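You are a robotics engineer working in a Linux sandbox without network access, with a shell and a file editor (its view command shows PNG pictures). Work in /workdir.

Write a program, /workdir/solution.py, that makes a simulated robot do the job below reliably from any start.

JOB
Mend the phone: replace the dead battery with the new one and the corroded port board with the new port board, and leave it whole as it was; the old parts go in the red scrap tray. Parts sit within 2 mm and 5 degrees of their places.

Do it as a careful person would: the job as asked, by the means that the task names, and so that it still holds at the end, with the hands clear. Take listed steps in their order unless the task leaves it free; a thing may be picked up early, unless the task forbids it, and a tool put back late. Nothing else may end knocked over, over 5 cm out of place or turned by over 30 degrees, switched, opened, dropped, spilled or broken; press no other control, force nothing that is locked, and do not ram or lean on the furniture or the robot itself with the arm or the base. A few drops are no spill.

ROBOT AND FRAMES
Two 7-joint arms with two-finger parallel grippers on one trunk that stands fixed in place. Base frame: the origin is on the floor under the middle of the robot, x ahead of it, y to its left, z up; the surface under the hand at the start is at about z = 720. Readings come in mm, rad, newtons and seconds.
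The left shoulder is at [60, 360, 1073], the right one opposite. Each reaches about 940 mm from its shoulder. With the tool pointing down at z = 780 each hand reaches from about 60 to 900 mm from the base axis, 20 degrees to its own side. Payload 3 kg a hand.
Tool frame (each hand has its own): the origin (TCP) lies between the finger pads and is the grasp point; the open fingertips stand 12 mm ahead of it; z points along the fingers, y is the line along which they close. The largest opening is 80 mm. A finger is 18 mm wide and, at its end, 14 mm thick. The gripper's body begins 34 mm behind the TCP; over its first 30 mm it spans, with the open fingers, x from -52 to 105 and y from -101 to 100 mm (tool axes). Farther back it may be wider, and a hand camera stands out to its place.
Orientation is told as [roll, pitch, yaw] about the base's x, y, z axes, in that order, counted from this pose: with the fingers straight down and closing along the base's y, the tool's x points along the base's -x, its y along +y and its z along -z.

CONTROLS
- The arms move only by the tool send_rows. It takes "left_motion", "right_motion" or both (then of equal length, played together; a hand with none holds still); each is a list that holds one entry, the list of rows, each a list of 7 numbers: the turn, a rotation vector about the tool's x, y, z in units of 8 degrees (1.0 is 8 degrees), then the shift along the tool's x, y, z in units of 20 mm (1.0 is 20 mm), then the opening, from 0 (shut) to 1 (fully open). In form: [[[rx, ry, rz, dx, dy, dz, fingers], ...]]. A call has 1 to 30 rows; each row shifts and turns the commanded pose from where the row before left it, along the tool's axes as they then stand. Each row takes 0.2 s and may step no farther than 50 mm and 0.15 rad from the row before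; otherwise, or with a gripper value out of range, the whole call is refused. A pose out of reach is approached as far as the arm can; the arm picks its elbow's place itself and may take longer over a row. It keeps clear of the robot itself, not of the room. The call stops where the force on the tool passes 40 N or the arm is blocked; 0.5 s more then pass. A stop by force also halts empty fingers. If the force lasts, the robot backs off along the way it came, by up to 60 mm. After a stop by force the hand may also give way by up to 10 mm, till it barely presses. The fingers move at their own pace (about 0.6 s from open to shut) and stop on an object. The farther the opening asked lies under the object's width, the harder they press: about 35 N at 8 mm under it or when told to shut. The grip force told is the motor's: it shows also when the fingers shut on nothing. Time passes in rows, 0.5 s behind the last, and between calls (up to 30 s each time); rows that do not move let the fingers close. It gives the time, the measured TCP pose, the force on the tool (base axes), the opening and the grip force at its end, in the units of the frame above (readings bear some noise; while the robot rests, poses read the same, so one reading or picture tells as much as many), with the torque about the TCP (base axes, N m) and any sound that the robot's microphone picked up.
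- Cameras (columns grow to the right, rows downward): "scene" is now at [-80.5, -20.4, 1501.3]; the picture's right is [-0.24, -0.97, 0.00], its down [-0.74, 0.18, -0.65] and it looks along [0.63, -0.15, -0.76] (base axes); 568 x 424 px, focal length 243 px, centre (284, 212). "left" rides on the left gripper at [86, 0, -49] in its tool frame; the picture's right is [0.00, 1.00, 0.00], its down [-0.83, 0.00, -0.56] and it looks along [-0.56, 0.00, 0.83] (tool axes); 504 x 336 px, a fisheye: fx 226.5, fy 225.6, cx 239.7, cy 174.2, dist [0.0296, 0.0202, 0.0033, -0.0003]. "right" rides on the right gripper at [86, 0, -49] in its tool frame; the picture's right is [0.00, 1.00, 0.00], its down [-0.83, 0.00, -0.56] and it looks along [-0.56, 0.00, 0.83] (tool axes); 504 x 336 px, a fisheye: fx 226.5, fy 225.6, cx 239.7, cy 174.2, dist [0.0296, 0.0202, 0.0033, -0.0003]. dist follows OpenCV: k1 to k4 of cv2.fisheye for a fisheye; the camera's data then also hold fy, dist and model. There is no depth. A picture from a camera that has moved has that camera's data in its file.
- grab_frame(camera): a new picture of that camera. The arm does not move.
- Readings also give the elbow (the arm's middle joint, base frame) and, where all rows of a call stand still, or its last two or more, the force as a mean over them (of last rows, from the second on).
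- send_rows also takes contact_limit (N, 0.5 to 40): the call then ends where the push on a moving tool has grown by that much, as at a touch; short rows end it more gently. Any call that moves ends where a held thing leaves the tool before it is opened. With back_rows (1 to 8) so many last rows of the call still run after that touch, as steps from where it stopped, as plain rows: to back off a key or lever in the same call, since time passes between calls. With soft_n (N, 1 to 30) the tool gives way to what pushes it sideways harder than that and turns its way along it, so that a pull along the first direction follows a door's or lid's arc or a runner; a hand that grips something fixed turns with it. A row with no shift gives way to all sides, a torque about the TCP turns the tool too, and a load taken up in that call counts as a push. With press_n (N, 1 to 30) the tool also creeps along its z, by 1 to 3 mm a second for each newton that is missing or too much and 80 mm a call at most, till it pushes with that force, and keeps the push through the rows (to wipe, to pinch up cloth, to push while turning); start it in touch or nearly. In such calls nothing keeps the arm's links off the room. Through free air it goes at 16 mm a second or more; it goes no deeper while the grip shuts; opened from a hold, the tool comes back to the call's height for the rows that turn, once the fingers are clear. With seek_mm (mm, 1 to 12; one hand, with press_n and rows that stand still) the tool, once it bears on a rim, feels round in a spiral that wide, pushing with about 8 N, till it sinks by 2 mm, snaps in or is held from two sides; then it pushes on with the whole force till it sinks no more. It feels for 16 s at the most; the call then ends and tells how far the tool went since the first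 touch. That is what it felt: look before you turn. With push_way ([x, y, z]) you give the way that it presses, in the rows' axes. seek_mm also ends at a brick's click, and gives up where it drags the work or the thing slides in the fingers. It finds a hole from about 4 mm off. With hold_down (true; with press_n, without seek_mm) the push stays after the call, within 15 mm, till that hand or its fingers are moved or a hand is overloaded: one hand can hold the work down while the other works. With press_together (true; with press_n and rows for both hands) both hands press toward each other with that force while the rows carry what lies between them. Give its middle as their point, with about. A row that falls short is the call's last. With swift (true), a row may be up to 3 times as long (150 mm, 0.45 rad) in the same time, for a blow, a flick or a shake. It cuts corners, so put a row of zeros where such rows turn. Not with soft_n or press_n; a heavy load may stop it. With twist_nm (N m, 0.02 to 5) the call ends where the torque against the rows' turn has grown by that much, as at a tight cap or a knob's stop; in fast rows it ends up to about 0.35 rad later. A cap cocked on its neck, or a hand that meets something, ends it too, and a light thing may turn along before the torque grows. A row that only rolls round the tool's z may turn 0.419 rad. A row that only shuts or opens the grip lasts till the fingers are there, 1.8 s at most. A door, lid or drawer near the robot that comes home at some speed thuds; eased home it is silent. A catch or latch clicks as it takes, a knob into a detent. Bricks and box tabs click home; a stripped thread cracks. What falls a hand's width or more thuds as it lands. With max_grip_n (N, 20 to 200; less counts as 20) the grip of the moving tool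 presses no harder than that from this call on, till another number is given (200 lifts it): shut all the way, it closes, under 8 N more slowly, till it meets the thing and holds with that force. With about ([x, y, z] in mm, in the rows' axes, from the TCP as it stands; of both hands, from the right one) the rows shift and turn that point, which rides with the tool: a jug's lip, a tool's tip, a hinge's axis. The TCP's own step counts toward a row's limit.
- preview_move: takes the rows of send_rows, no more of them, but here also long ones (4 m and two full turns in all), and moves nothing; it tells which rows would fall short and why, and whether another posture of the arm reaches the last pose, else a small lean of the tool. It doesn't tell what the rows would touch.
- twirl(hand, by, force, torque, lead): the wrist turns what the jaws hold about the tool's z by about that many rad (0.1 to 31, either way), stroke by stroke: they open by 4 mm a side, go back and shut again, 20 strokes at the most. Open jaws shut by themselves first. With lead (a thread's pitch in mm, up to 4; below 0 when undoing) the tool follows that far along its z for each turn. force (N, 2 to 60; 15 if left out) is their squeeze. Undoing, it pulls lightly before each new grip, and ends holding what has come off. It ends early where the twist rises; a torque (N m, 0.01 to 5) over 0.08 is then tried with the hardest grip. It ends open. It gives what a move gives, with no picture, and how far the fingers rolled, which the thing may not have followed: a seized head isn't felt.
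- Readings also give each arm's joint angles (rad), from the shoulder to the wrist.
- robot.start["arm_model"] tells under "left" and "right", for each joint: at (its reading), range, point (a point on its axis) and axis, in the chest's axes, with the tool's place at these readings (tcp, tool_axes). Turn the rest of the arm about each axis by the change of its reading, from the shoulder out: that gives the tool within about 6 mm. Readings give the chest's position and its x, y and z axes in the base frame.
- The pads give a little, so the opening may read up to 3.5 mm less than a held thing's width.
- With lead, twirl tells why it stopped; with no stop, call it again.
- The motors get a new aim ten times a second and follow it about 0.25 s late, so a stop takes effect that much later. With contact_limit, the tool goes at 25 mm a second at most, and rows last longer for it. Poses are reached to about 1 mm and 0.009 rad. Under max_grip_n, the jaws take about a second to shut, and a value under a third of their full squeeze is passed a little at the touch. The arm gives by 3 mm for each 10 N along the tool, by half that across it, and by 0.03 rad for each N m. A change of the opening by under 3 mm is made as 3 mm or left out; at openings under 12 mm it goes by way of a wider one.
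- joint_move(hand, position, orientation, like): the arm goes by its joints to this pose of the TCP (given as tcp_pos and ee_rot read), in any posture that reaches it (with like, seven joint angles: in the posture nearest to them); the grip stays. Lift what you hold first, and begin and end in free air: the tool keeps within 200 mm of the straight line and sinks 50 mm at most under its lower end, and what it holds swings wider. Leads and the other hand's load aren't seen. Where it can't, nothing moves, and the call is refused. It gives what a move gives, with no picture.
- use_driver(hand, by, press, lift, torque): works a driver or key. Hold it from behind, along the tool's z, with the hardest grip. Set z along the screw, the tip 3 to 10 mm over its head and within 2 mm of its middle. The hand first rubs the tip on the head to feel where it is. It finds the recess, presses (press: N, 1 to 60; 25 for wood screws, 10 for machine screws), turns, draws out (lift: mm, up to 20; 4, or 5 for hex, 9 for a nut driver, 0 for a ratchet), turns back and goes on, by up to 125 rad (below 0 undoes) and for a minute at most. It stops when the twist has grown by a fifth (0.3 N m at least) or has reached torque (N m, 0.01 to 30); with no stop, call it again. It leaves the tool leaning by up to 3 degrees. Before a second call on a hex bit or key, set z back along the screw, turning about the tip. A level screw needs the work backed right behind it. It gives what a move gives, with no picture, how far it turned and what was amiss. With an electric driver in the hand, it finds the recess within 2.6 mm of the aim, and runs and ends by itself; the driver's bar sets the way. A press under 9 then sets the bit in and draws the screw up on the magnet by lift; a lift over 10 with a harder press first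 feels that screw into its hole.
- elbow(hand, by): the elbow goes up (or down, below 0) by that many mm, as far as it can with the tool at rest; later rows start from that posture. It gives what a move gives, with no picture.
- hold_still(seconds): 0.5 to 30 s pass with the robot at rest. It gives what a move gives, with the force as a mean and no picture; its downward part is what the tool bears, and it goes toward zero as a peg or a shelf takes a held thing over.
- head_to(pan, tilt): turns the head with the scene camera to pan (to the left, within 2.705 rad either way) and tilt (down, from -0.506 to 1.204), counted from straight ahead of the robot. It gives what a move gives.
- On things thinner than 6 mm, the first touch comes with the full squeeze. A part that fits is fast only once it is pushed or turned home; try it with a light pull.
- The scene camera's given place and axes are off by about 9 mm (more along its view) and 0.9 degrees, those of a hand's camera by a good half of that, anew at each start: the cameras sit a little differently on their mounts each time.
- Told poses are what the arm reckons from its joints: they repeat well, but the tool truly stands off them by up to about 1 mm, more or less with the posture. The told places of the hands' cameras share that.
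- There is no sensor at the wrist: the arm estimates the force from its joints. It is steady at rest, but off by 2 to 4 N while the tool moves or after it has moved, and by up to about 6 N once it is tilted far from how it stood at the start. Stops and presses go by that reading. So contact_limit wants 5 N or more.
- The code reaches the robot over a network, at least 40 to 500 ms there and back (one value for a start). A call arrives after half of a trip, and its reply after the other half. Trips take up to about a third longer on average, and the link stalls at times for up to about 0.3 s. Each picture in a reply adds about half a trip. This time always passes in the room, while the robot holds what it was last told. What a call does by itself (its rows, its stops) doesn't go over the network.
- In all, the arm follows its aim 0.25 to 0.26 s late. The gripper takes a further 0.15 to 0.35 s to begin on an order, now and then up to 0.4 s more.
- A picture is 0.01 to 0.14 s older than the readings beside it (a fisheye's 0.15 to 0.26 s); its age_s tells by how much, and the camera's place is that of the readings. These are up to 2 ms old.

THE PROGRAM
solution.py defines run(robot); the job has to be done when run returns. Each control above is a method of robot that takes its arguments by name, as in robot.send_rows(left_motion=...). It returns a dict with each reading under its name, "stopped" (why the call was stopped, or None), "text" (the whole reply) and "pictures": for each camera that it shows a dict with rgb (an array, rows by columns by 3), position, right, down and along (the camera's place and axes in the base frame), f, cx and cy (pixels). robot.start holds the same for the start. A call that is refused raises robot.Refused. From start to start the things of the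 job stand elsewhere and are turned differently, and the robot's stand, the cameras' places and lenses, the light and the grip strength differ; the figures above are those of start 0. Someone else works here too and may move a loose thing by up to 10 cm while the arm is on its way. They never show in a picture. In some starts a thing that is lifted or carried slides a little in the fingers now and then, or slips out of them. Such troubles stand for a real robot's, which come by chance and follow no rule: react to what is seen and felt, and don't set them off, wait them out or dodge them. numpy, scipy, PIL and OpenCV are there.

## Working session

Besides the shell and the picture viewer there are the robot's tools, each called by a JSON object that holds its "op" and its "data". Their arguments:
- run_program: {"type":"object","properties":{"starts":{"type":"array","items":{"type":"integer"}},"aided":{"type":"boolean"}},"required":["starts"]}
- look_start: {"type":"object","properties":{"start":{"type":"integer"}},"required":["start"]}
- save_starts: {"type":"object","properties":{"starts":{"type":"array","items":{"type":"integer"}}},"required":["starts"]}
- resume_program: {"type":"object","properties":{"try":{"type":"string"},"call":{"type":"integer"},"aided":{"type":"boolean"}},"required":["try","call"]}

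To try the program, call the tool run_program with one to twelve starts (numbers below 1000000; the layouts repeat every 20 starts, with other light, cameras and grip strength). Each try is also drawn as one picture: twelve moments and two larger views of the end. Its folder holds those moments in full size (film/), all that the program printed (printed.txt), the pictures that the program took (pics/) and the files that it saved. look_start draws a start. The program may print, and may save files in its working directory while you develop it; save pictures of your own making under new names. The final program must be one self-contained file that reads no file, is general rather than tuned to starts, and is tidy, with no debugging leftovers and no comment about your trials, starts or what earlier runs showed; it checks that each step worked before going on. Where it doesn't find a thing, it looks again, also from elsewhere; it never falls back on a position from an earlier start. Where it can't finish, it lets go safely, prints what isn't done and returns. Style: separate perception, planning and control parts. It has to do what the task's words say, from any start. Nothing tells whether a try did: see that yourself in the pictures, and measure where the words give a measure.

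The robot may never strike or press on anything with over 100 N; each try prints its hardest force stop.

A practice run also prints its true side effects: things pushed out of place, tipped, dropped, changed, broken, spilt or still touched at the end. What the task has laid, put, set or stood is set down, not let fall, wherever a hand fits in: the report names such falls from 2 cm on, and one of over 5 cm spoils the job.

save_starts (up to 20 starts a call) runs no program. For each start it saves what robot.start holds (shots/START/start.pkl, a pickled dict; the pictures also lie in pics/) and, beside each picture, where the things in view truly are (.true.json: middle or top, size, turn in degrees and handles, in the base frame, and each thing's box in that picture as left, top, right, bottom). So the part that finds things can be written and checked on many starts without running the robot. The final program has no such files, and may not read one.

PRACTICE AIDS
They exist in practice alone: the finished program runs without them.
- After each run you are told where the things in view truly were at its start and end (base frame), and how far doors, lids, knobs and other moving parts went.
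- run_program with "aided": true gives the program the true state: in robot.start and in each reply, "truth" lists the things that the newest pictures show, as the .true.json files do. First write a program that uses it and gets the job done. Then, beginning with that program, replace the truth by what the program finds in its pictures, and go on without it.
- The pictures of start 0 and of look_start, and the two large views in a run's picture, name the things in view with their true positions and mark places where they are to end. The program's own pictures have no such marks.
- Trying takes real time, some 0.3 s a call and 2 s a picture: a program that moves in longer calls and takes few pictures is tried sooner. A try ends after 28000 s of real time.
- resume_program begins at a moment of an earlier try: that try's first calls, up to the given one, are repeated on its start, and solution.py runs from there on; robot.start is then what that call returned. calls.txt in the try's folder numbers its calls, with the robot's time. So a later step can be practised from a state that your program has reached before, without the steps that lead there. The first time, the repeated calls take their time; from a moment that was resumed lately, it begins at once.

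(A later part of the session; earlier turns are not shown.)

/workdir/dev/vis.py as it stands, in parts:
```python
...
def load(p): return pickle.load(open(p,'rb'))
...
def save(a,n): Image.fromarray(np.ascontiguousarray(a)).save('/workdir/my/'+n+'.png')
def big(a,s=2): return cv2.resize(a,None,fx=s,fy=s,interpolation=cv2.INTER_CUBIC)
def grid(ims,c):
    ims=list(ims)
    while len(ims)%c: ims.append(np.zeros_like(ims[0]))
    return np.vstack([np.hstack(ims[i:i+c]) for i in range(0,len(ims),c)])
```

```bash
mkdir -p /workdir/src; cd /workdir/src; cat > a_geometry.py <<'E'
"""Mend the phone: strip it, scrap the dead battery and corroded port board, rebuild it.

The file has five parts: geometry, models of the things, perception, planning and control,
followed by the job that ties them together. Lengths are in mm, angles in rad, forces in N.
A pose is a 4 x 4 matrix.
"""
from dataclasses import dataclass

import cv2
import numpy as np
from scipy import ndimage
from scipy.optimize import least_squares
from scipy.spatial.transform import Rotation


class Failed(Exception):
    """A step did not work; the message says what was seen or felt."""


# ======================================================================================
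# Geometry
# ======================================================================================

def pose(x=0.0, y=0.0, z=0.0, yaw=0.0):
    c, s = np.cos(yaw), np.sin(yaw)
    return np.array([[c, -s, 0, x], [s, c, 0, y], [0, 0, 1, z], [0, 0, 0, 1]], float)


def motion(shift=(0, 0, 0), turn=(0, 0, 0)):
    """The pose made of a shift and a rotation vector."""
    result = np.eye(4)
    result[:3, :3] = Rotation.from_rotvec(np.array(turn, float)).as_matrix()
    result[:3, 3] = shift
    return result


def inverse(frame):
    return np.linalg.inv(frame)


def transform(frame, points):
    return np.asarray(points, float) @ frame[:3, :3].T + frame[:3, 3]


def raised(frame, by):
    return pose(z=by) @ frame


def at_height(frame, z):
    return raised(frame, z - frame[2, 3])


def yaw_of(frame):
    return np.arctan2(frame[1, 0], frame[0, 0])


def tilt_of(frame):
    return np.arccos(min(1.0, abs(frame[2, 2])))


def levelled(frame):
    return pose(*frame[:3, 3], yaw_of(frame))


def turn_of(frame):
    return Rotation.from_matrix(frame[:3, :3]).as_rotvec()


def apart(one, other):
    """Level distance between two poses."""
    return np.linalg.norm(one[:2, 3] - other[:2, 3])


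def wrapped(angle):
    return (angle + np.pi) % (2 * np.pi) - np.pi


def unit(vectors):
    return vectors / (np.linalg.norm(vectors, axis=-1, keepdims=True) + 1e-12)


E
cat > c_percept.py <<'E'
# ======================================================================================
# Perception
# ======================================================================================

NOMINAL_MOUNT = np.array([[0, -0.8272, -0.5619, 86], [1, 0, 0, 0],
                          [0, -0.5619, 0.8272, -49], [0, 0, 0, 1]])
FISHEYE_RIM = 1.03      # angle off the axis at which the lens's picture ends
FAINT_EDGE = 5.0        # grey levels; a weaker step counts as no edge
FLAT = (0, 1, 5)        # freedoms of a thing that lies on a known surface: x, y, yaw
UPRIGHT = (0, 1, 2, 5)
FREE = (0, 1, 2, 3, 4, 5)


class View:
    """A picture, the pose of its camera, and the boxes that block part of its sight."""

    def __init__(self, picture, tool=None, mount=None, blockers=()):
        self.rgb = picture["rgb"].astype(np.float32)
        self.focal = np.array([picture["f"], picture.get("fy", picture["f"])])
        self.centre = np.array([picture["cx"], picture["cy"]])
        self.distortion = picture["dist"] if picture.get("model") == "fisheye" else None
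        self.tool, self.blockers = tool, list(blockers)
        if tool is None:
            self.camera = np.eye(4)
            self.camera[:3] = np.transpose([picture[key] for key in
                                            ("right", "down", "along", "position")])
        else:
            self.camera = tool @ mount

    def project(self, points, camera=None):
        local = transform(inverse(self.camera if camera is None else camera), points)
        if self.distortion is None:
            return self.centre + self.focal * local[..., :2] / np.maximum(local[..., 2:], 1)
        radius = np.linalg.norm(local[..., :2], axis=-1, keepdims=True) + 1e-9
        angle = np.arctan2(radius, local[..., 2:])
        bent = angle * np.polyval([*self.distortion[::-1], 1], angle ** 2)
        return self.centre + self.focal * local[..., :2] * bent / radius

    def sees(self, points, blockers=()):
        """Which points lie inside the picture with no (pose, low, high) box in front."""
        pixels = self.project(points)
        seen = np.all((pixels > 3) & (pixels < np.array(self.rgb.shape[1::-1]) - 4), axis=-1)
        eye = self.camera[:3, 3]
        seen &= unit(points - eye) @ self.camera[:3, 2] > np.cos(FISHEYE_RIM)
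        for frame, low, high in [*self.blockers, *blockers]:
            start = transform(inverse(frame), eye)
            ray = transform(inverse(frame), points) - start + 1e-9
            one, other = (low - start) / ray, (high - start) / ray
            enters, leaves = np.minimum(one, other).max(-1), np.maximum(one, other).min(-1)
            seen &= ~((enters < leaves) & (enters < 1) & (leaves > 0))
        return seen

    def sample(self, pixels):
        flat = pixels.reshape(len(pixels), -1, 2).astype(np.float32)
        values = cv2.remap(self.rgb, flat, None, cv2.INTER_CUBIC, borderMode=cv2.BORDER_REPLICATE)
        return values.reshape(*pixels.shape[:-1], 3)

    def from_above(self, grid, z):
        """The picture laid on the level plane at z, and the cells that it covers."""
        points = grid.points(z)
        return self.sample(self.project(points)), self.sees(points)


@dataclass
class Grid:
    """Square cells round a centre; the first index runs along x, the second along y."""
    centre: np.ndarray
    radius: float
    cell: float

    @property
    def half(self):
        return int(np.ceil(self.radius / self.cell))

    def points(self, z):
        steps = np.arange(-self.half, self.half + 1) * self.cell
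        x, y = np.meshgrid(self.centre[0] + steps, self.centre[1] + steps, indexing="ij")
        return np.dstack([x, y, np.full_like(x, z)])

    def index(self, points):
        cells = np.rint((points[..., :2] - self.centre[:2]) / self.cell).astype(int) + self.half
        cells = np.clip(cells, 0, 2 * self.half)
        return cells[..., 0], cells[..., 1]


@dataclass
class Sighting:
    pose: np.ndarray
    score: float        # share of the visible model edges that the pictures bear out


def candidates(view, model, centre, radius, count=4):
    """Rough poses of a level thing near centre, by matching its edges at every place and yaw."""
    range_to = np.linalg.norm(view.camera[:3, 3] - centre)
    cell = max(model.radius / 28, 0.6 * range_to / view.focal[0])
    places = Grid(centre, radius, cell)
    border = int(model.radius / cell) + 2
    area = Grid(centre, (places.half + border - 0.5) * cell, cell)
    slopes, spots = {}, []
    for edge in model.edges:
        key = (edge.colour, round(edge.points[0, -1, 2] / (2 * cell)))
        if key not in slopes:
            image, seen = view.from_above(area, centre[2] + edge.points[0, -1, 2])
            smooth = cv2.GaussianBlur(image @ np.float32(edge.colour), (0, 0), 1.1)
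            slope = np.array(np.gradient(smooth)) * ndimage.binary_erosion(seen, border_value=1)
            slopes[key] = slope / (np.hypot(*slope) + np.float32(3))
        stride = max(1, round(2.5 * cell / edge.spacing))
        spots += [(slopes[key], point[-1, :2], normal[:2])
                  for point, normal in zip(edge.points[::stride], edge.normals[::stride])]
    size, yaws = 2 * places.half + 1, np.linspace(-np.pi, np.pi, 96, endpoint=False)
    scores = np.zeros((len(yaws), size, size), np.float32)
    for score, yaw in zip(scores, yaws):
        turn = pose(yaw=yaw)[:2, :2]
        for slope, point, normal in spots:
            i, j = np.rint(turn @ point / cell).astype(int) + border
            for component, weight in zip(slope, np.float32(turn @ normal)):
                score += weight * component[i:i + size, j:j + size]
    found, points = [], places.points(centre[2])
    for _ in range(count):
        k, i, j = np.unravel_index(scores.argmax(), scores.shape)
        found.append(pose(*points[i, j], yaws[k]))
        scores[np.abs(wrapped(yaws - yaws[k])) < 0.5,
               max(i - 4, 0):i + 5, max(j - 4, 0):j + 5] = -np.inf
    return found


@dataclass
class EdgeMatches:
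    """Model points, and for each the spot across its edge where the picture's step lies."""
    points: np.ndarray
    pixels: np.ndarray
    normals: np.ndarray
    weights: np.ndarray

    def misses(self, view, frame, camera=None):
        offsets = view.project(transform(frame, self.points), camera) - self.pixels
        return np.sum(offsets * self.normals, axis=1)


def match_edges(view, model, frame, reach, blockers=()):
    """Search reach pixels to both sides of each visible model edge for its step in colour."""
    eye = transform(inverse(frame), view.camera[:3, 3])
    points = np.concatenate([edge.silhouette(eye) for edge in model.edges])
    outward = np.concatenate([edge.normals for edge in model.edges])
    colours = np.concatenate([[edge.colour] * len(edge.normals) for edge in model.edges])
    own = [(frame, low, high) for low, high in model.screens]
    seen = view.sees(transform(frame, points), [*blockers, *own])
    if not seen.any():
        return EdgeMatches(np.zeros((0, 3)), np.zeros((0, 2)), np.zeros((0, 2)), np.zeros(0))
    points, outward, colours = points[seen], outward[seen], colours[seen]
    pixels, ahead, outside = (view.project(transform(frame, points + 0.3 * step))
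                              for step in (0, np.cross([0, 0, 1], outward), outward))
    along = unit(ahead - pixels)
    across = along[:, ::-1] * [1, -1]
    across *= np.sign(np.sum((outside - pixels) * across, axis=1, keepdims=True))
    offsets = np.arange(-reach - 2, reach + 2.01, 0.25)
    strips = (pixels[:, None, None] + across[:, None, None] * offsets[:, None, None]
              + along[:, None, None] * np.arange(-1.5, 2)[:, None])
    profiles = np.einsum("nsc,nc->ns", view.sample(strips).mean(axis=2), colours)
    steps = -12 * ndimage.gaussian_filter1d(profiles, 2.5, order=1, mode="nearest")
    before, middle, after = steps[:, 7:-9], steps[:, 8:-8], steps[:, 9:-7]
    peaks = np.where((middle >= before) & (middle > after), middle, 0)
    rows = np.arange(len(peaks))
    best = np.argmax(peaks * (1 - 0.4 * (offsets[8:-8] / reach) ** 2), axis=1)
    left, top, right = before[rows, best], middle[rows, best], after[rows, best]
    fine = np.clip(0.5 * (right - left) / (2 * top - left - right + 1e-9), -1, 1)
    found = pixels + across * (offsets[8:-8][best] + 0.25 * fine)[:, None]
    weights = np.clip((peaks[rows, best] - FAINT_EDGE) / (2 * FAINT_EDGE), 0, 1)
    return EdgeMatches(points, found, across, weights)


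def agreement(views, matches, frame):
    hits = np.concatenate([(np.abs(match.misses(view, frame)) < 1) & (match.weights > 0)
                           for view, match in zip(views, matches)])
    return hits.sum() / max(len(hits), 20)


def nudged(frame, values, freedoms=FREE):
    """The pose moved in its own axes; turns count in hundredths of a radian."""
    full = np.zeros(6)
    full[list(freedoms)] = values
    return frame @ motion(full[:3], full[3:] / 100)


def fit(views, model, guess, freedoms=FLAT, reaches=(6, 3, 1.5), blockers=()):
    """Refine a thing's pose till its edges lie on those in the pictures."""
    frame = guess
    for reach in reaches:
        matches = [match_edges(view, model, frame, reach, blockers) for view in views]

        def residuals(values):
            moved = nudged(frame, values, freedoms)
            return np.concatenate([0.1 * values] + [match.weights * match.misses(view, moved)
                                                    for view, match in zip(views, matches)])

        solution = least_squares(residuals, np.zeros(len(freedoms)), loss="cauchy",
                                 f_scale=reach / 3, xtol=1e-4, ftol=1e-4)
        frame = nudged(frame, solution.x, freedoms)
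    return Sighting(frame, agreement(views, matches, frame))


def detect(view, model, centre, radius, freedoms=FLAT):
    """The best sighting of a level thing within radius of centre."""
    sightings = [fit([view], model, guess, freedoms, (4, 2, 1.5))
                 for guess in candidates(view, model, np.asarray(centre, float), radius)]
    return max(sightings, key=lambda sighting: sighting.score)


def fit_mount(views, model, guess, mount):
    """Where a camera truly sits on its hand, from several views of a thing at a known height."""
    frame = guess
    starts = [fit([view], model, guess, UPRIGHT, (14, 8, 4)).pose for view in views]
    for reach in (4, 3, 1.5, 1.5):
        matches = [match_edges(view, model, start, reach) for view, start in zip(views, starts)]

        def residuals(values):
            moved, seat = nudged(frame, values[6:], FLAT), nudged(mount, values[:6])
            return np.concatenate([match.weights * match.misses(view, moved, view.tool @ seat)
                                   for view, match in zip(views, matches)])

        values = least_squares(residuals, np.zeros(9), loss="soft_l1", f_scale=0.4).x
        frame, mount = nudged(frame, values[6:], FLAT), nudged(mount, values[:6])
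        starts = [frame] * len(views)
        for view in views:
            view.camera = view.tool @ mount
    return mount, Sighting(frame, agreement(views, matches, frame))


E
cat > b_models.py <<'E'
# ======================================================================================
# Models. A thing's origin is the middle of its underside; x runs across the phone, y toward
# its camera end. Edges are told by a mix of red, green and blue that is higher inside.
# ======================================================================================

TEAL, BLUE, WARM, RED = (-1, 0.5, 0.5), (-1, 0, 1), (1, 0, -1), (1, -1, 0)
LIGHT, DARK = (0.3, 0.3, 0.3), (-0.3, -0.3, -0.3)


@dataclass
class Edge:
    points: np.ndarray      # spots along the edge by corners of its cross-section by 3
    normals: np.ndarray
    colour: tuple
    spacing: float

    def silhouette(self, eye):
        """At each spot, the corner of the cross-section that looks outermost from eye."""
        rays = self.points - eye
        spread = np.einsum("nkc,nc->nk", rays, self.normals) / np.maximum(-rays[..., 2], 1)
        return self.points[np.arange(len(rays)), spread.argmax(axis=1)]


def edge_through(spots, normals, section, colour, spacing):
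    """section is a height, or the (inset, height) corners of the side from the bottom up."""
    corners = [(0, section)] if np.isscalar(section) else section
    points = [[(*(spot - inset * normal), z) for inset, z in corners]
              for spot, normal in zip(spots, normals)]
    return Edge(np.array(points), np.pad(normals, ((0, 0), (0, 1))), colour, spacing)


def line(start, end, section, colour, spacing=2.0):
    """A straight edge with the inside on its left."""
    run = np.subtract(end, start)
    spots = np.linspace(start, end, max(2, round(np.hypot(*run) / spacing) + 1))
    normals = np.tile(unit(run[::-1] * [1, -1]), (len(spots), 1))
    return [edge_through(spots, normals, section, colour, spacing)]


def rectangle(x0, x1, y0, y1, section, colour, corner=1.5, spacing=2.0, sides="SENW"):
    ends = {"S": ((x0 + corner, y0), (x1 - corner, y0)), "E": ((x1, y0 + corner), (x1, y1 - corner)),
            "N": ((x1 - corner, y1), (x0 + corner, y1)), "W": ((x0, y1 - corner), (x0, y0 + corner))}
    return [line(*ends[side], section, colour, spacing)[0] for side in sides]


def circle(x, y, radius, z, colour, spacing=2.0):
    angles = np.linspace(0, 2 * np.pi, round(2 * np.pi * radius / spacing), endpoint=False)
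    normals = np.column_stack([np.cos(angles), np.sin(angles)])
    return [edge_through([x, y] + radius * normals, normals, z, colour, spacing)]


def box(width, length, bottom, top, y=0.0):
    return (np.array([-width / 2, y - length / 2, bottom]), np.array([width / 2, y + length / 2, top]))


@dataclass(eq=False)
class Model:
    name: str
    size: tuple
    edges: list
    screens: tuple = ()     # boxes of the thing that may hide its own edges

    @property
    def radius(self):
        return max(np.linalg.norm(edge.points[..., :2], axis=-1).max() for edge in self.edges)


def cover_edges(z):
    side = [(0, z), (0, z + 7), (1.5, z + 8.6)]
    return (rectangle(-30, 30, -63, 63, side, TEAL, corner=9, spacing=4)
            + rectangle(-22.3, -5.7, 38.7, 55.3, z + 8.8, DARK, corner=5)
            + circle(0.5, 50.5, 2.4, z + 8.8, WARM))


CLAMP = rectangle(-60, 60, -85, 85, [(0, 1), (0, 11), (1, 12)], DARK, corner=5, spacing=6)
CLAMP_SCREENS = (box(62, 128, 28, 34.5), box(34, 152, 12.5, 33), box(18, 32, 15, 36, y=89))
MAIN_BOARD = (rectangle(-24.7, 24.7, 26, 56.5, 36.7, BLUE, sides="ESW")
              + line((1, 56.5), (-7, 56.5), 36.7, BLUE)
              + rectangle(-3, 23, 31.5, 48, 38.2, WARM)
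              + rectangle(-19, -9, 28.3, 31.6, 37.5, WARM, corner=1.2))
OPEN_PHONE = Model("phone", (120, 170, 44), CLAMP + MAIN_BOARD, CLAMP_SCREENS)
CLOSED_PHONE = Model("phone", (120, 170, 44), CLAMP + cover_edges(35), CLAMP_SCREENS)
E
cd ../dev; cat > pv.py <<'E'
import pickle, glob, sys
for f in ('a_geometry','b_models','c_percept'): exec(open('/workdir/src/%s.py'%f).read())
from vis import save, grid, big, load
np.set_printoptions(suppress=True,linewidth=170,precision=2)
def fingers(T,op):
    return [(T,np.array([-11,min(s*(op/2-1),s*(op/2+16)),-12]),np.array([11,max(s*(op/2-1),s*(op/2+16)),13])) for s in (1,-1)]+[(T,np.array([-14,min(s*(op/2),s*(op/2+40)),-40]),np.array([14,max(s*(op/2),s*(op/2+40)),-2])) for s in (1,-1)]
def V(f,mount=NOMINAL_MOUNT):
    P=load('/workdir/runs/'+f+'.pkl'); T=np.eye(4); T[:3,:3]=P['R']; T[:3,3]=P['tcp']
    v=View(P,T,mount,fingers(T,P['open'])); v.P=P; v.name=f; return v
def desc(T): return np.r_[T[:3,3],np.degrees(Rotation.from_matrix(T[:3,:3]).as_euler('xyz'))].round(2)
def draw(v,items,s=3,pad=15,size=None):
    im=big(np.clip(v.rgb,0,255).astype(np.uint8),s); allp=[]
    for m,T in items:
        M=match_edges(v,m,T,1.5); uv=v.project(transform(T,M.points)); allp.append(uv); ok=(abs(M.misses(v,T))<1)&(M.weights>0)
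        for q,o in zip(uv,ok): cv2.circle(im,tuple(np.rint((q+.5)*s-.5).astype(int).tolist()),1,(0,255,0) if o else (255,0,255),-1)
    if size:
        c=np.concatenate(allp); c=(c.max(0)+c.min(0))/2*s if len(c) else np.array([250,170])*s
        im=cv2.getRectSubPix(im,size,tuple(np.rint(c)+.5))
    return im[::-1,::-1]
def peredge(model,obs,usez=True):
    """obs: list of (view,pose). per edge offset and dz"""
    for e in model.edges:
        m=Model('',0,[e],model.screens); rows=[];b=[]
        ring=np.ptp(e.normals[:,0])>1
        for v,T in obs:
            M=match_edges(v,m,T,3)
            if not len(M.points): continue
            d=np.linalg.norm(e.points[None,:,-1,:2]-M.points[:,None,:2],axis=2).argmin(1); N=e.normals[d]; r=M.misses(v,T)
            J=[(EdgeMatches(M.points+dd*.1,M.pixels,M.normals,M.weights).misses(v,T)-r)*10 for dd in [N,np.array([0,0,1.])]+([np.array([1.,0,0]),np.array([0,1.,0])] if ring else [])]
            k=M.weights>.3; rows.append(np.array(J).T[k]); b.append(r[k])
        if not rows: print('none'); continue
        A=np.concatenate(rows);b=np.concatenate(b)
        o=least_squares(lambda x:np.r_[A@x+b,x[1]*(.3 if usez else 100)],np.zeros(A.shape[1]),loss='soft_l1',f_scale=.3)
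        print(e.points[:,-1].mean(0).round(1),'ring' if ring else e.normals[0,:2].round(),'off,dz',o.x.round(2),'n',len(b),'res %.2f -> %.2f'%(np.median(abs(b)),np.median(abs(o.fun))))
E
cat > g1.py <<'E'
from pv import *
vs=[V('009_start0/cl%d'%i) for i in range(12)]
import time; t=time.time()
mount,s=fit_mount(vs,CLOSED_PHONE,pose(610,-18,720.1,np.pi),NOMINAL_MOUNT); print(time.time()-t)
print(desc(inverse(NOMINAL_MOUNT)@mount),mount[:3,3],desc(s.pose),s.score); np.save('m0.npy',mount)
peredge(CLOSED_PHONE,[(v,s.pose) for v in vs])
for v in vs: f=fit([v],CLOSED_PHONE,s.pose,UPRIGHT); print(desc(inverse(s.pose)@f.pose),round(f.score,2))
save(grid([draw(v,[(CLOSED_PHONE,s.pose)],2,size=(600,500)) for v in (vs[0],vs[3],vs[11])],3),'a')
E
python3 g1.py
```

```text
0.6799471378326416
[ 4.19 -1.06 -4.47 -0.04 -0.12  0.71] [ 89.39   4.19 -52.11] [ 609.08  -17.35  720.1     0.      0.   -179.64] 0.6630054917623565
[ -0. -84.  12.] [ 0. -1.] off,dz [-1.07  4.28] n 113 res 1.67 -> 0.17
[59. -0. 12.] [1. 0.] off,dz [0.01 2.91] n 293 res 1.59 -> 0.22
[ 0. 84. 12.] [0. 1.] off,dz [-0.16  3.56] n 126 res 2.19 -> 0.17
[-59.   0.  12.] [-1.  0.] off,dz [-0.26  2.96] n 278 res 1.24 -> 0.28
[  0.  -61.5  43.6] [ 0. -1.] off,dz [-0.56  0.42] n 129 res 0.41 -> 0.26
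[28.5  0.  43.6] [1. 0.] off,dz [-0.06 -0.47] n 332 res 0.40 -> 0.36
[-0.  61.5 43.6] [0. 1.] off,dz [ 0.06 -0.2 ] n 121 res 0.21 -> 0.22
[-28.5   0.   43.6] [-1.  0.] off,dz [-0.31 -0.13] n 328 res 0.54 -> 0.29
[-14.   38.7  43.8] [ 0. -1.] off,dz [0.32 0.18] n 48 res 0.44 -> 0.11
[-5.7 47.  43.8] [ 1. -0.] off,dz [-0.1  -0.14] n 44 res 0.17 -> 0.17
[-14.   55.3  43.8] [0. 1.] off,dz [-0.08  0.22] n 44 res 0.18 -> 0.14
[-22.3  47.   43.8] [-1. -0.] off,dz [ 0.41 -0.13] n 44 res 0.66 -> 0.17
[ 0.5 50.5 43.8] ring off,dz [-0.37 -0.08 -0.23 -0.18] n 88 res 0.55 -> 0.16
[-0.07 -0.05  0.71  0.    0.   -0.05] 0.66
[-0.12 -0.44 -0.58  0.    0.   -0.31] 0.52
[-0.01  0.03 -0.03  0.    0.   -0.  ] 0.68
[ 0.16  0.17 -0.56  0.    0.   -0.03] 0.61
[ 0.11  0.25 -0.51  0.    0.    0.1 ] 0.69
[-0.    0.18  0.23  0.    0.   -0.11] 0.78
[ 0.12  0.09 -0.36  0.    0.   -0.1 ] 0.61
[-0.12  0.19 -0.05  0.    0.    0.2 ] 0.74
[-0.53 -0.31  1.21  0.    0.    0.01] 0.69
[-0.26 -0.69  1.14  0.    0.   -0.33] 0.67
[0.27 0.84 0.68 0.   0.   0.26] 0.72
[-4.02  1.5  -2.17  0.    0.    0.08] 0.61
```

View /workdir/my/a.png

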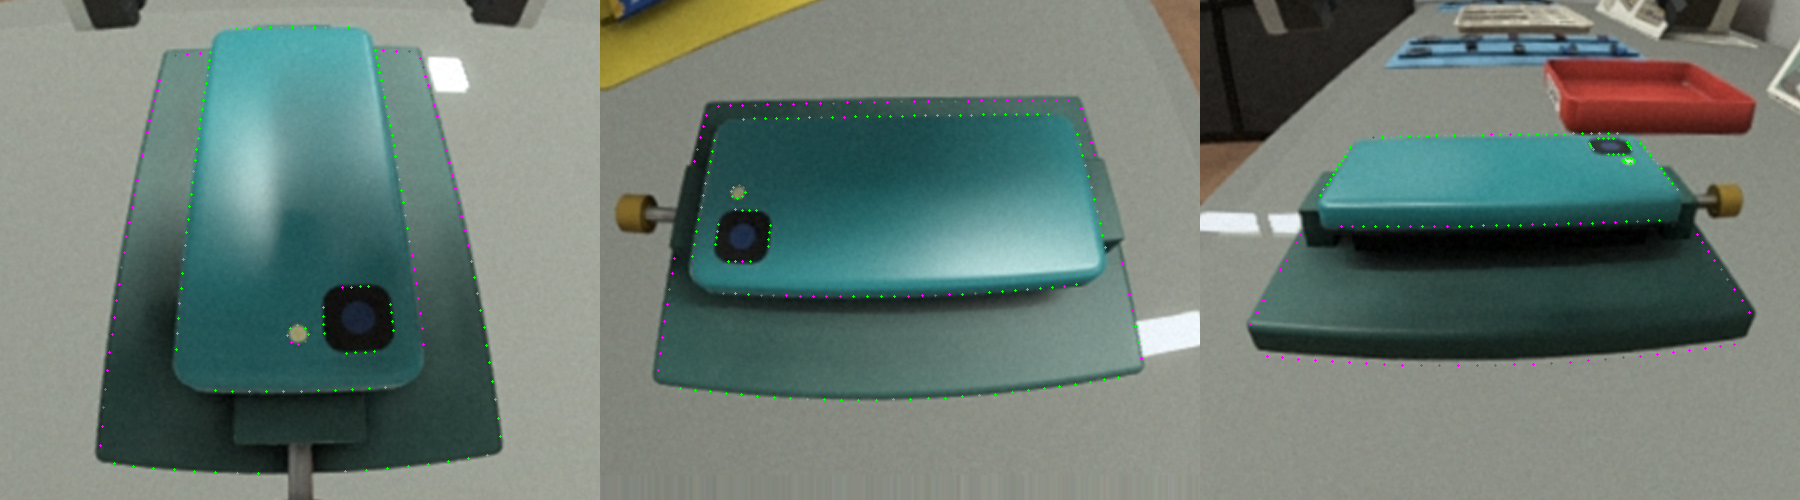

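```bash
cd /workdir/src; python3 - <<'E'
s=open('b_models.py').read()
s=s[:s.index('def cover_edges')]
s=s.replace('''LIGHT, DARK = (0.3, 0.3, 0.3), (-0.3, -0.3, -0.3)''','''GREEN, LIGHT, DARK = (-1, 1, 0), (0.3, 0.3, 0.3), (-0.3, -0.3, -0.3)''')
s+='''def cover_edges(z):
    side = [(0, z), (0, z + 6.7), (1.5, z + 8.6)]
    return (rectangle(-29.9, 29.9, -62.9, 62.9, side, TEAL, corner=9, spacing=4)
            + rectangle(-22.7, -5.8, 38.4, 55.2, z + 8.8, DARK, corner=5)
            + circle(0.3, 50.3, 2.1, z + 8.8, WARM))


def stripe(start, end, width, z, colour):
    side = unit(np.subtract(end, start))[::-1] * [1, -1] * width / 2
    return line(start + side, end + side, z, colour) + line(end - side, start - side, z, colour)


def bridge_outline(length):
    """The sides of a black plate that stands on a leg at either end."""
    return (rectangle(-26.5, 26.5, -length / 2, length / 2, [(0, 0), (0, 6)], DARK, sides="EW")
            + rectangle(-23, 23, -length / 2, length / 2, [(0, 5), (0, 6)], DARK, sides="NS"))


CLAMP = rectangle(-60, 60, -85, 85, [(0, 4), (0, 14), (1, 15.3)], DARK, corner=5, spacing=6)
CLAMP_SCREENS = (box(62, 128, 28, 34.5), box(34, 152, 15.5, 33), box(18, 32, 16, 36, y=89))
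MAIN_BOARD = (rectangle(-24.7, 24.7, 26, 56.5, 36.7, BLUE, sides="ESW")
              + rectangle(-3, 23, 31.5, 48, [(0, 36.7), (0, 38.2)], WARM, sides="SW")
              + rectangle(-19, -9, 28.3, 31.6, 37.5, WARM, corner=1.2))
OPEN_PHONE = Model("phone", (120, 170, 44), CLAMP + MAIN_BOARD, CLAMP_SCREENS)
CLOSED_PHONE = Model("phone", (120, 170, 44), CLAMP + cover_edges(35), CLAMP_SCREENS)
TRAY = Model("scrap tray", (130, 150, 28), rectangle(-65, 65, -75, 75, [(0, 0), (0, 28)], RED, corner=14, spacing=6))
MAT = Model("mat", (130, 170, 10), rectangle(-65, 65, -85, 85, [(0, 0), (0, 3)], WARM, corner=12, spacing=6))

COVER = Model("back cover", (60, 126, 8.8), cover_edges(0))
COIL = Model("coil plate", (53, 44, 6.2), bridge_outline(44) + circle(0, 0, 19.2, 6.2, WARM) + circle(0, 0, 7.5, 6.2, BLUE))
SPEAKER = Model("loudspeaker", (53, 19, 6.2), bridge_outline(19) + rectangle(-4, 20, -6.7, 6.7, 6.2, LIGHT, corner=2.5, spacing=1.5))
CELL_SIDE, BOARD_SIDE, SOCKET_SIDE = [(0, 0), (0, 4.6)], [(0, 0), (0, 1.6)], [(0, 1.6), (0, 3.3)]
NEW_BATTERY = Model("new battery", (44, 58, 4.6),
    rectangle(-22, 22, -29, 24, CELL_SIDE, BLUE, sides="SEW") + line((21, 24), (-7, 24), 4.6, BLUE))
DEAD_BATTERY = Model("dead battery", (44, 58, 4.6),
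    rectangle(-8, 22, 24, 29, 4.6, WARM, sides="S") + rectangle(-22, 22, 24, 29, CELL_SIDE, WARM, sides="ENW")
    + stripe((-14, 0), (14, -25), 2, 4.6, RED) + stripe((14, 0), (-14, -25), 2, 4.6, RED))
NEW_BOARD = Model("new port board", (44, 19, 3.3),
    line((21, 6.3), (12.5, 6.3), BOARD_SIDE, RED, 1.5) + line((-9, 6.3), (-21, 6.3), BOARD_SIDE, RED, 1.5)
    + line((-13, -9.5), (-6.5, -9.5), BOARD_SIDE, RED, 1.5) + line((5.5, -9.5), (14, -9.5), BOARD_SIDE, RED, 1.5)
    + rectangle(-22, 22, 1, 6.3, BOARD_SIDE, RED, 1, 1, "EW")
    + rectangle(-22, -14.5, -8.5, 0.5, SOCKET_SIDE, GREEN, 1, 1.5, "EN")
    + rectangle(-5, 4, -9.5, -2, SOCKET_SIDE, GREEN, 1, 1.5, "ENW")
    + rectangle(15, 21.5, -6, 1, SOCKET_SIDE, GREEN, 1, 1.5, "NW"))
OLD_BOARD = Model("corroded port board", (44, 19, 3.3),
    line((21, 6.3), (12.5, 6.3), BOARD_SIDE, WARM, 1.5) + line((-9, 6.3), (-21, 6.3), BOARD_SIDE, WARM, 1.5)
    + rectangle(-22, -14.5, -8.5, 0.5, SOCKET_SIDE, GREEN, 1, 1.5)
    + rectangle(-5, 4, -9.5, -2, SOCKET_SIDE, GREEN, 1, 1.5)
    + rectangle(15, 21.5, -6, 1, SOCKET_SIDE, DARK, 1, 1.5))
'''
open('b_models.py','w').write(s)
E
cat > e_control.py <<'E'
# ======================================================================================
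# Control
# ======================================================================================

FINGERS_DOWN = np.diag([-1.0, 1, -1, 1])
ROW_SHIFT, ROW_TURN, ROWS_PER_CALL = 20.0, np.radians(8), 30
TOUCH_FORCE = 5
GIVE_ALONG, GIVE_ACROSS = 0.3, 0.15     # mm for each newton


class Arm:
    """One arm: where it is told to be (aim), where it is (tool) and what it feels and hears."""

    def __init__(self, robot, side):
        self.robot, self.side = robot, side
        self.reach = Reach(robot.start, side)
        self.mount = NOMINAL_MOUNT
        self.heard = ""
        self._read(robot.start)
        self.aim, self.grip = self.tool, min(self.opening, WIDEST)

    def _read(self, reply):
        turn = Rotation.from_euler("xyz", reply[f"{self.side}_ee_rot"]).as_rotvec()
        self.tool = motion(reply[f"{self.side}_tcp_pos"], turn) @ FINGERS_DOWN
        self.opening = reply[f"{self.side}_opening"]
        self.force = np.array(reply[f"{self.side}_ft_force"])
        self.wrist = reply[f"{self.side}_joint angles"][-1]
        self.heard += str(reply.get("heard", ""))

    def _follow(self, waypoints, **options):
        """Play one row for each waypoint; gives why the robot stopped early, or None."""
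        for first in range(0, len(waypoints), ROWS_PER_CALL):
            rows, aims = [], [self.aim]
            for waypoint in waypoints[first:first + ROWS_PER_CALL]:
                step = inverse(aims[-1]) @ waypoint
                # Rows count in hundredths, so each one takes up what the last left over.
                row = np.round([*turn_of(step) / ROW_TURN, *step[:3, 3] / ROW_SHIFT], 2)
                aims.append(aims[-1] @ motion(row[3:] * ROW_SHIFT, row[:3] * ROW_TURN))
                rows.append([*row.tolist(), float(self.grip / WIDEST)])
            reply = self.robot.send_rows(**{f"{self.side}_motion": [rows]}, **options)
            self._read(reply)
            self.aim = aims[-1]
            stop = reply["stopped"]
            if stop:
                nearest = min(aims, key=lambda aim: np.linalg.norm(aim[:3, 3] - self.tool[:3, 3]))
                on_line = "row's line" in stop and apart(nearest, self.tool) < 1.5
                self.aim = at_height(nearest, self.tool[2, 3]) if on_line else self.tool
                return stop
        return None

    def _path(self, target, shares):
        """Poses on the straight way to target, turning the way round that the wrist allows."""
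        spin = self.reach.spin(self.wrist, self.aim, target)
        lean = turn_of(inverse(self.aim) @ pose(yaw=-spin) @ target)
        shift = target[:3, 3] - self.aim[:3, 3]
        waypoints = []
        for share in shares(np.linalg.norm(shift), abs(spin) + np.linalg.norm(lean)):
            waypoint = pose(yaw=share * spin) @ self.aim @ motion(turn=share * lean)
            waypoint[:3, 3] = self.aim[:3, 3] + share * shift
            waypoints.append(waypoint)
        return waypoints

    def move(self, target, step=40.0):
        """Move through free air, easing in and out."""
        def eased(length, angle):
            count = int(max(length / step, angle / 0.14) * np.pi / 2) + 1
            return (1 - np.cos(np.pi * np.arange(1, count + 1) / count)) / 2

        for _ in range(3):
            stop = self._follow(self._path(target, eased))
            if stop:
                raise Failed(f"the {self.side} hand was {stop}")
            error = inverse(target) @ self.tool
            if np.linalg.norm(error[:3, 3]) < 3 and np.linalg.norm(turn_of(error)) < 0.025:
                return
            self.aim = self.tool
        raise Failed(f"the {self.side} hand does not reach {target[:3, 3].round()}")

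    def settle(self, target, within=0.4):
        """Move to target, then nudge against the joints' friction till the reading is there."""
        self.move(target, step=10)
        for _ in range(8):
            error = target[:3, 3] - self.tool[:3, 3]
            if np.abs(error).max() <= within:
                return
            self._follow([motion(0.6 * error) @ self.aim])

    def lower(self, z, step=0.6):
        """Creep straight down toward height z; true if something was touched on the way."""
        def even(length, _):
            count = int(length / step) + 1
            return np.arange(1, count + 1) / count

        return bool(self._follow(self._path(at_height(self.aim, z), even), contact_limit=TOUCH_FORCE))

    def open_to(self, width):
        self.grip = min(width, WIDEST)
        self._follow([self.aim] * 3)

    def close(self):
        self.grip = 0
        self._follow([self.aim] * 4, max_grip_n=GRIP_FORCE)

    def push_till_snap(self, most=30):
        """From a touch, push straight down ever harder; true once a catch is heard to take."""
        rest, self.heard = self.force, ""
        for _ in range(12):
            load = self.force - rest
            if "snap" in self.heard or load[2] > most - 2:
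                break
            shift = [*np.clip(GIVE_ACROSS * load[:2], -0.6, 0.6), -4 * GIVE_ALONG]
            if self._follow([motion(shift) @ self.aim]):
                break
        return "snap" in self.heard

    def look(self):
        picture = self.robot.grab_frame(camera=self.side)["pictures"][self.side]
        return View(picture, self.tool, self.mount,
                    [(self.tool, *limits) for limits in hand_boxes(self.opening)])


E
cat > d_plan.py <<'E'
# ======================================================================================
# Planning
# ======================================================================================

WIDEST, FINGERTIP, GRIP_FORCE = 80.0, 12.0, 20
ACROSS = np.array([[0.0, 1, 0, 0], [1, 0, 0, 0], [0, 0, -1, 0], [0, 0, 0, 1]])


def hand_boxes(opening):
    """The body, pads and finger arms as (low, high) corners in the tool's frame."""
    boxes = [((-52, -101, -100), (35, 101, -34))]
    for side in (1, -1):
        for thickness, depth, back, front in ((16, 11, -10, 13), (45, 14, -40, -6)):
            inner, outer = sorted([side * (opening / 2 - 1), side * (opening / 2 + thickness)])
            boxes.append(((-depth, inner, back), (depth, outer, front)))
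    return [np.array(limits, float) for limits in boxes]


class Reach:
    """What one arm can reach, reckoned from its lengths and the range of its last joint."""

    def __init__(self, start, side):
        model = start["arm_model"][side]
        points, axes, tcp = np.array(model["point"]), np.array(model["axis"]), np.array(model["tcp"])
        self.shoulder = start["chest position"] + points[0] @ np.array(start["chest axes"])
        self.span = np.linalg.norm(points[3] - points[0]) + np.linalg.norm(points[4] - points[3])
        self.behind = abs((tcp - points[4]) @ axes[-1])
        self.beside = np.linalg.norm(np.cross(tcp - points[4], axes[-1]))
        self.sense = -np.sign(axes[-1] @ model["tool_axes"][2])
        self.limits = model["range"][-1]

    def bearing(self, tool):
        return np.arctan2(*(tool[:2, 3] - self.shoulder[:2])[::-1])

    def spin(self, wrist, tool, target):
        """The turn about the vertical from tool to target that ends nearest mid-range."""
        swing = wrapped(self.bearing(target) - self.bearing(tool))
        to_middle = swing + self.sense * (np.mean(self.limits) - wrist)
        return to_middle + wrapped(yaw_of(target) - yaw_of(tool) - to_middle)


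E
cd ..; cat > dev/hooks.py <<'E'

# ---- development hooks
import pickle as _pk
np.set_printoptions(suppress=True, linewidth=200, precision=2)
def desc(T): return np.r_[T[:3,3],np.degrees(Rotation.from_matrix(T[:3,:3]@(FINGERS_DOWN[:3,:3] if T[2,2]<0 else np.eye(3))).as_euler('xyz'))].round(1)
class Spy:
    def __init__(s, r): s.r=r; s.start=r.start; s.Refused=r.Refused; s.last=r.start; s.n=0; s.tag=''; s.truth={}
    def __getattr__(s, k):
        f=getattr(s.r,k)
        def call(**kw):
            d=f(**kw); s.n+=1
            for t in d.get('truth') or []: s.truth[t['name']]=t
            if 'left_tcp_pos' in d: s.last=d
            if k=='grab_frame':
                h=kw['camera']; P=dict(d['pictures'][h]); P['truth']=d.get('truth'); P['tag']=s.tag
                if h!='scene':
                    P['tcp']=np.array(s.last[h+'_tcp_pos']); P['R']=Rotation.from_euler('xyz',s.last[h+'_ee_rot']).as_matrix()@FINGERS_DOWN[:3,:3]; P['open']=s.last[h+'_opening']
                _pk.dump(P,open('p%03d.pkl'%s.n,'wb')); LOG.write('%d pic %s %s\n'%(s.n,h,s.tag))
            elif k=='send_rows':
                h='left' if 'left_motion' in kw else 'right'
                LOG.write('%d t%.0f %s n%d %s %s o%.1f g%.0f F%s %s %s %s\n'%(s.n,d['t'],h[0],len(kw[h+'_motion'][0]),np.array(d[h+'_tcp_pos']),np.degrees(d[h+'_ee_rot']).round(1),d[h+'_opening'],d[h+'_gripper_force'],np.array(d[h+'_ft_force']),'CL' if 'contact_limit' in kw else '',d.get('heard',''),(d['stopped'] or '').replace('the force on the tool ','')[8:70]))
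            LOG.flush()
            return d
        return call
LOG=open('log.txt','w')
E
cat > dev/e7.py <<'E'
def run(robot):
    robot=Spy(robot); a=Arm(robot,'right'); b=Arm(robot,'left')
    b.move(pose(390,360,1050)@FINGERS_DOWN)
    PH=pose(609.2,-17.5,720.1,np.pi)
    def G(T,lift): return T@pose(z=12+lift)@ACROSS
    a.move(G(PH,220))
    def views(tag,T):
        robot.tag=tag; a.grip=80
        for yaw,back,h in ((0,0,25),(0,45,45),(90,20,35),(130,45,45),(-60,0,30),(-140,30,40),(-100,45,45)):
            t=T@pose(yaw=np.radians(yaw))@pose(y=-back,z=12+h)@ACROSS
            a.move(at_height(t,max(t[2,3],800))); a.move(t); a.look(); a.move(at_height(t,max(t[2,3],800)))
    def take(T,w,lift,touch=False):
        robot.tag='take'; a.grip=w
        a.move(at_height(G(T,0),800)); a.settle(G(T,9))
        if touch: a.lower(G(T,-3)[2,3])
        else: a.lower(G(T,lift)[2,3],1)
        a.close(); a.look(); held=inverse(a.tool)@T
        a.move(at_height(a.aim,781),5); a.look(); return held
    def put(T,held,w,push=None):
        robot.tag='put'; t=T@inverse(held)
        a.move(at_height(t,781),25); a.settle(raised(t,7)); a.look(); a.lower(t[2,3]-4); a.look(); a.open_to(w); a.move(at_height(a.aim,790),15); a.look()
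        if push:
            a.open_to(20); a.settle(G(T,push+5)); a.lower(G(T,push-3)[2,3]); print(a.push_till_snap()); a.move(at_height(a.aim,800),10); a.look()
    S={'cover':PH@pose(0,0,35),'coil':PH@pose(0,-6,35.5),'spk':PH@pose(0,-49,35.5)}
    K={'cover':pose(735,10,720,np.pi),'coil':pose(620,-160,720,np.pi),'spk':pose(485,25,720,np.pi)}
    NB,NP=pose(451.4,-166.7,730,np.radians(-145)),pose(410.4,-91.7,730,np.radians(-160))
    views('nb',NB); views('np',NP)
    put(K['cover'],take(S['cover'],70,1.5),70); views('open1',PH@pose(z=40))
    put(K['coil'],take(S['coil'],62,1.8),62)
    put(K['spk'],take(S['spk'],62,1.8),62); views('spk',K['spk']); views('open2',PH@pose(y=-25,z=40))
    put(pose(805,-175,724,np.pi),take(S['coil'],47,1.8,True),54)
    put(pose(805,-110,724,np.pi),take(S['spk'],47,1.8,True),54); views('open3',PH@pose(y=20,z=40))
    put(S['spk'],take(NP,54,0.8),52); put(S['coil'],take(NB,54,1.2),52); views('open4',PH@pose(y=-25,z=40))
    put(S['spk'],take(K['spk'],62,1.8),62,6.2); put(S['coil'],take(K['coil'],62,1.8),62,6.2); put(S['cover'],take(K['cover'],70,1.8),70,8.8)
E
cat src/[a-e]_*.py dev/hooks.py dev/e7.py > solution.py; python3 -m py_compile solution.py
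```

```text
(no output)
```

{"op": "run_program", "data": {"starts": [0], "aided": true}}

```text
start 0: the program ran to its end; ended at 626 s after 445 calls; force stops 0; side effects: none; picture: runs/010_start0/film.png
truly, at the start (base frame, mm): new port board middle [411.0, -92.0, 732.0], turned -160.0 degrees; new battery middle [452.0, -167.0, 732.0], turned -145.0 degrees; back cover middle [610.0, -18.0, 759.0], turned -180.0 degrees; red scrap tray top [805.0, -143.0, 724.0], turned -180.0 degrees; new parts mat middle [435.0, -136.0, 725.0], turned -151.0 degrees; leaflet middle [648.0, -401.0, 853.0], turned -180.0 degrees; clamped phone middle [610.0, -27.0, 740.0], turned -180.0 degrees
truly, at the end (base frame, mm): new port board middle [611.0, 31.0, 757.0], turned 180.0 degrees; new battery middle [611.0, -12.0, 758.0], turned 180.0 degrees; back cover middle [610.0, -18.0, 759.0], turned -180.0 degrees; dead battery middle [806.0, -176.0, 726.0], turned 180.0 degrees; corroded port board middle [807.0, -111.0, 726.0], turned -180.0 degrees; red scrap tray top [805.0, -143.0, 724.0], turned -180.0 degrees; clamped phone middle [610.0, -27.0, 740.0], turned 180.0 degrees; new parts mat middle [435.0, -136.0, 725.0], turned -151.0 degrees; red scrap tray middle [805.0, -143.0, 734.0], turned -180.0 degrees; leaflet middle [648.0, -401.0, 853.0], turned -180.0 degrees; camera bezel middle [1010.0, 67.0, 731.0], turned -168.0 degrees
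True
True
True
```

```bash
cd /workdir; D=$(ls -d runs/*|tail -1); echo $D; grep "CL\|pop\|snap" $D/log.txt | sed 's/  */ /g; s/(right hand).*//' | cut -c1-110; echo; tail -12 $D/log.txt | sed 's/  */ /g'| cut -c1-110
```

```text
runs/010_start0
64 t96 r n8 [609. -17. 769.1] [-0.1 0. 90. ] o70.0 g0 F[ 0.4 -0.4 -0.5] CL 
67 t100 r n4 [609.1 -17.9 781.4] [ 0. 0. 90.] o59.5 g21 F[ 0.6 -0.3 -2.7] pop 
73 t110 r n19 [735.1 10.8 734.9] [ 0. 0. 90.] o59.5 g21 F[1. 0.3 1.3] CL in row 16 
117 t167 r n7 [610. -11.6 769.4] [-0.3 0.2 89.9] o61.4 g0 F[-0.4 1.6 -0.8] CL 
118 t169 r n4 [609.5 -11.6 769.3] [-0.2 0.2 89.9] o52.4 g21 F[ 0.1 1.5 -0.9] pop 
126 t181 r n19 [ 619.9 -160.4 733.7] [-0.2 0.2 89.9] o52.4 g20 F[1.3 1.8 0.4] CL in row 16 
138 t195 r n8 [609.5 31.6 769.2] [-0.2 0.2 89.9] o62.4 g0 F[ 1.5 0.8 -0.1] CL 
141 t199 r n4 [609.6 31.5 780.7] [-0.2 0.2 89.9] o52.4 g21 F[ 0.7 0.5 -1.8] pop 
150 t210 r n20 [485.1 25.1 733.6] [-0.2 0.2 89.9] o52.4 g20 F[ 0.1 -0.1 0.7] CL in row 15 
215 t305 r n21 [609.9 -11.7 769.1] [-0.1 0.2 89.8] o47.0 g0 F[-0.1 1.1 0.6] CL in row 18 
225 t320 r n18 [ 804.9 -175. 737.6] [-0.3 0.2 89.8] o43.0 g20 F[0.1 1.8 0.9] CL in row 16 
232 t333 r n21 [610.2 31.6 769.1] [ 0. 0.1 90.2] o47.4 g0 F[0.6 0.7 1.2] CL in row 17 
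240 t347 r n19 [ 805.9 -109.9 737.3] [-0.1 0.2 90.2] o43.0 g20 F[-0.8 1. 0.7] CL in row 18 
276 t400 r n9 [411. -91.6 742.3] [ -0.2 -0.1 110.2] o54.0 g0 F[1.2 1.9 1. ] CL 
285 t414 r n19 [609.5 31.4 769.2] [-0.1 -0.1 90.3] o43.0 g20 F[-1. 1.2 1.7] CL in row 14 
293 t426 r n9 [ 451.5 -167. 742.8] [ 0.1 0.1 124.8] o55.0 g0 F[-0.2 0.6 2.1] CL 
305 t443 r n20 [609.5 -12.2 769.3] [ 0.1 0. 89.9] o43.1 g21 F[0.3 0.5 1.1] CL in row 16 
341 t494 r n8 [485.7 25. 733.5] [ 0. -0.1 90.2] o62.0 g0 F[ 0.1 0.2 -0.1] CL 
354 t511 r n19 [610. 31.4 770. ] [ 0. -0.1 90.2] o52.4 g17 F[-1.3 1.1 2.3] CL in row 12 
363 t523 r n14 [609.7 31.6 775. ] [ 0. -0.1 90.2] o19.3 g0 F[-0.8 0.8 2.2] CL in row 10 
369 t528 r n1 [609.3 31.8 773.6] [-0.2 -0.1 90.2] o19.3 g0 F[-2.7 -0.8 13.4] snap 
374 t537 r n8 [ 620.2 -159.6 733.1] [ 0. -0.1 90.2] o61.6 g0 F[0.2 1.6 0.6] CL 
383 t552 r n19 [609.9 -10.9 770. ] [ 0. 0. 90.2] o52.4 g17 F[0.1 2.3 1.6] CL in row 15 
398 t569 r n14 [609.7 -12. 774.9] [ 0. 0. 90.2] o19.4 g0 F[-0.5 1.9 0.7] CL in row 8 
404 t574 r n1 [609.3 -12.1 773.8] [-0.1 -0.1 90.2] o19.4 g0 F[-2.9 1. 12.5] snap 
411 t585 r n8 [735.4 10.1 734.2] [ 0. -0.1 90.2] o70.4 g0 F[-1. 0.7 1. ] CL 
420 t599 r n19 [609.8 -17.9 769.5] [ 0.1 0. 90.3] o59.6 g17 F[-0.3 0.9 0.9] CL in row 15 
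433 t615 r n14 [609.5 -17.8 776.9] [ 0.1 0. 90.3] o20.0 g0 F[0.1 0.1 0.1] CL in row 11 
443 t623 r n1 [609. -18.1 775.6] [-0.3 -0.2 90.3] o20.2 g0 F[-1.9 -1.4 19.2] snap 

434 t616 r n1 [609.6 -17.8 776.9] [ 0. 0. 90.3] o20.0 g0 F[-0.2 -0.2 1.8] 
435 t616 r n1 [609.6 -17.8 776.8] [ 0. 0. 90.3] o20.0 g0 F[-1. -0.6 4.2] 
436 t617 r n1 [609.6 -17.7 776.7] [-0.1 -0.1 90.2] o20.0 g0 F[-0.4 -1.6 7.6] 
437 t618 r n1 [609.6 -17.6 776.6] [ 0. 0. 90.3] o20.0 g0 F[-2.8 -2. 9.8] 
438 t619 r n1 [609.6 -17.7 776.6] [-0.1 -0.1 90.3] o20.0 g0 F[-1. -0.8 11.1] 
439 t620 r n1 [609.6 -17.7 776.6] [-0.2 -0.1 90.3] o20.0 g0 F[-1.7 -1.2 13. ] 
440 t621 r n1 [609.6 -17.7 776.5] [-0.2 -0.1 90.3] o20.0 g0 F[-2.6 -1.9 15.1] 
441 t622 r n1 [609.6 -17.7 776.4] [-0.2 -0.2 90.3] o20.0 g0 F[-2.6 -0.6 16.6] 
442 t622 r n1 [609.5 -17.7 776.4] [-0.3 -0.2 90.3] o20.0 g0 F[-1.2 -1. 18.1] 
443 t623 r n1 [609. -18.1 775.6] [-0.3 -0.2 90.3] o20.2 g0 F[-1.9 -1.4 19.2] snap 
444 t625 r n6 [607.1 -19.5 799.9] [ 0. -0.1 90.2] o20.0 g0 F[ 0.8 1.1 -1.5] 
445 pic right put
```

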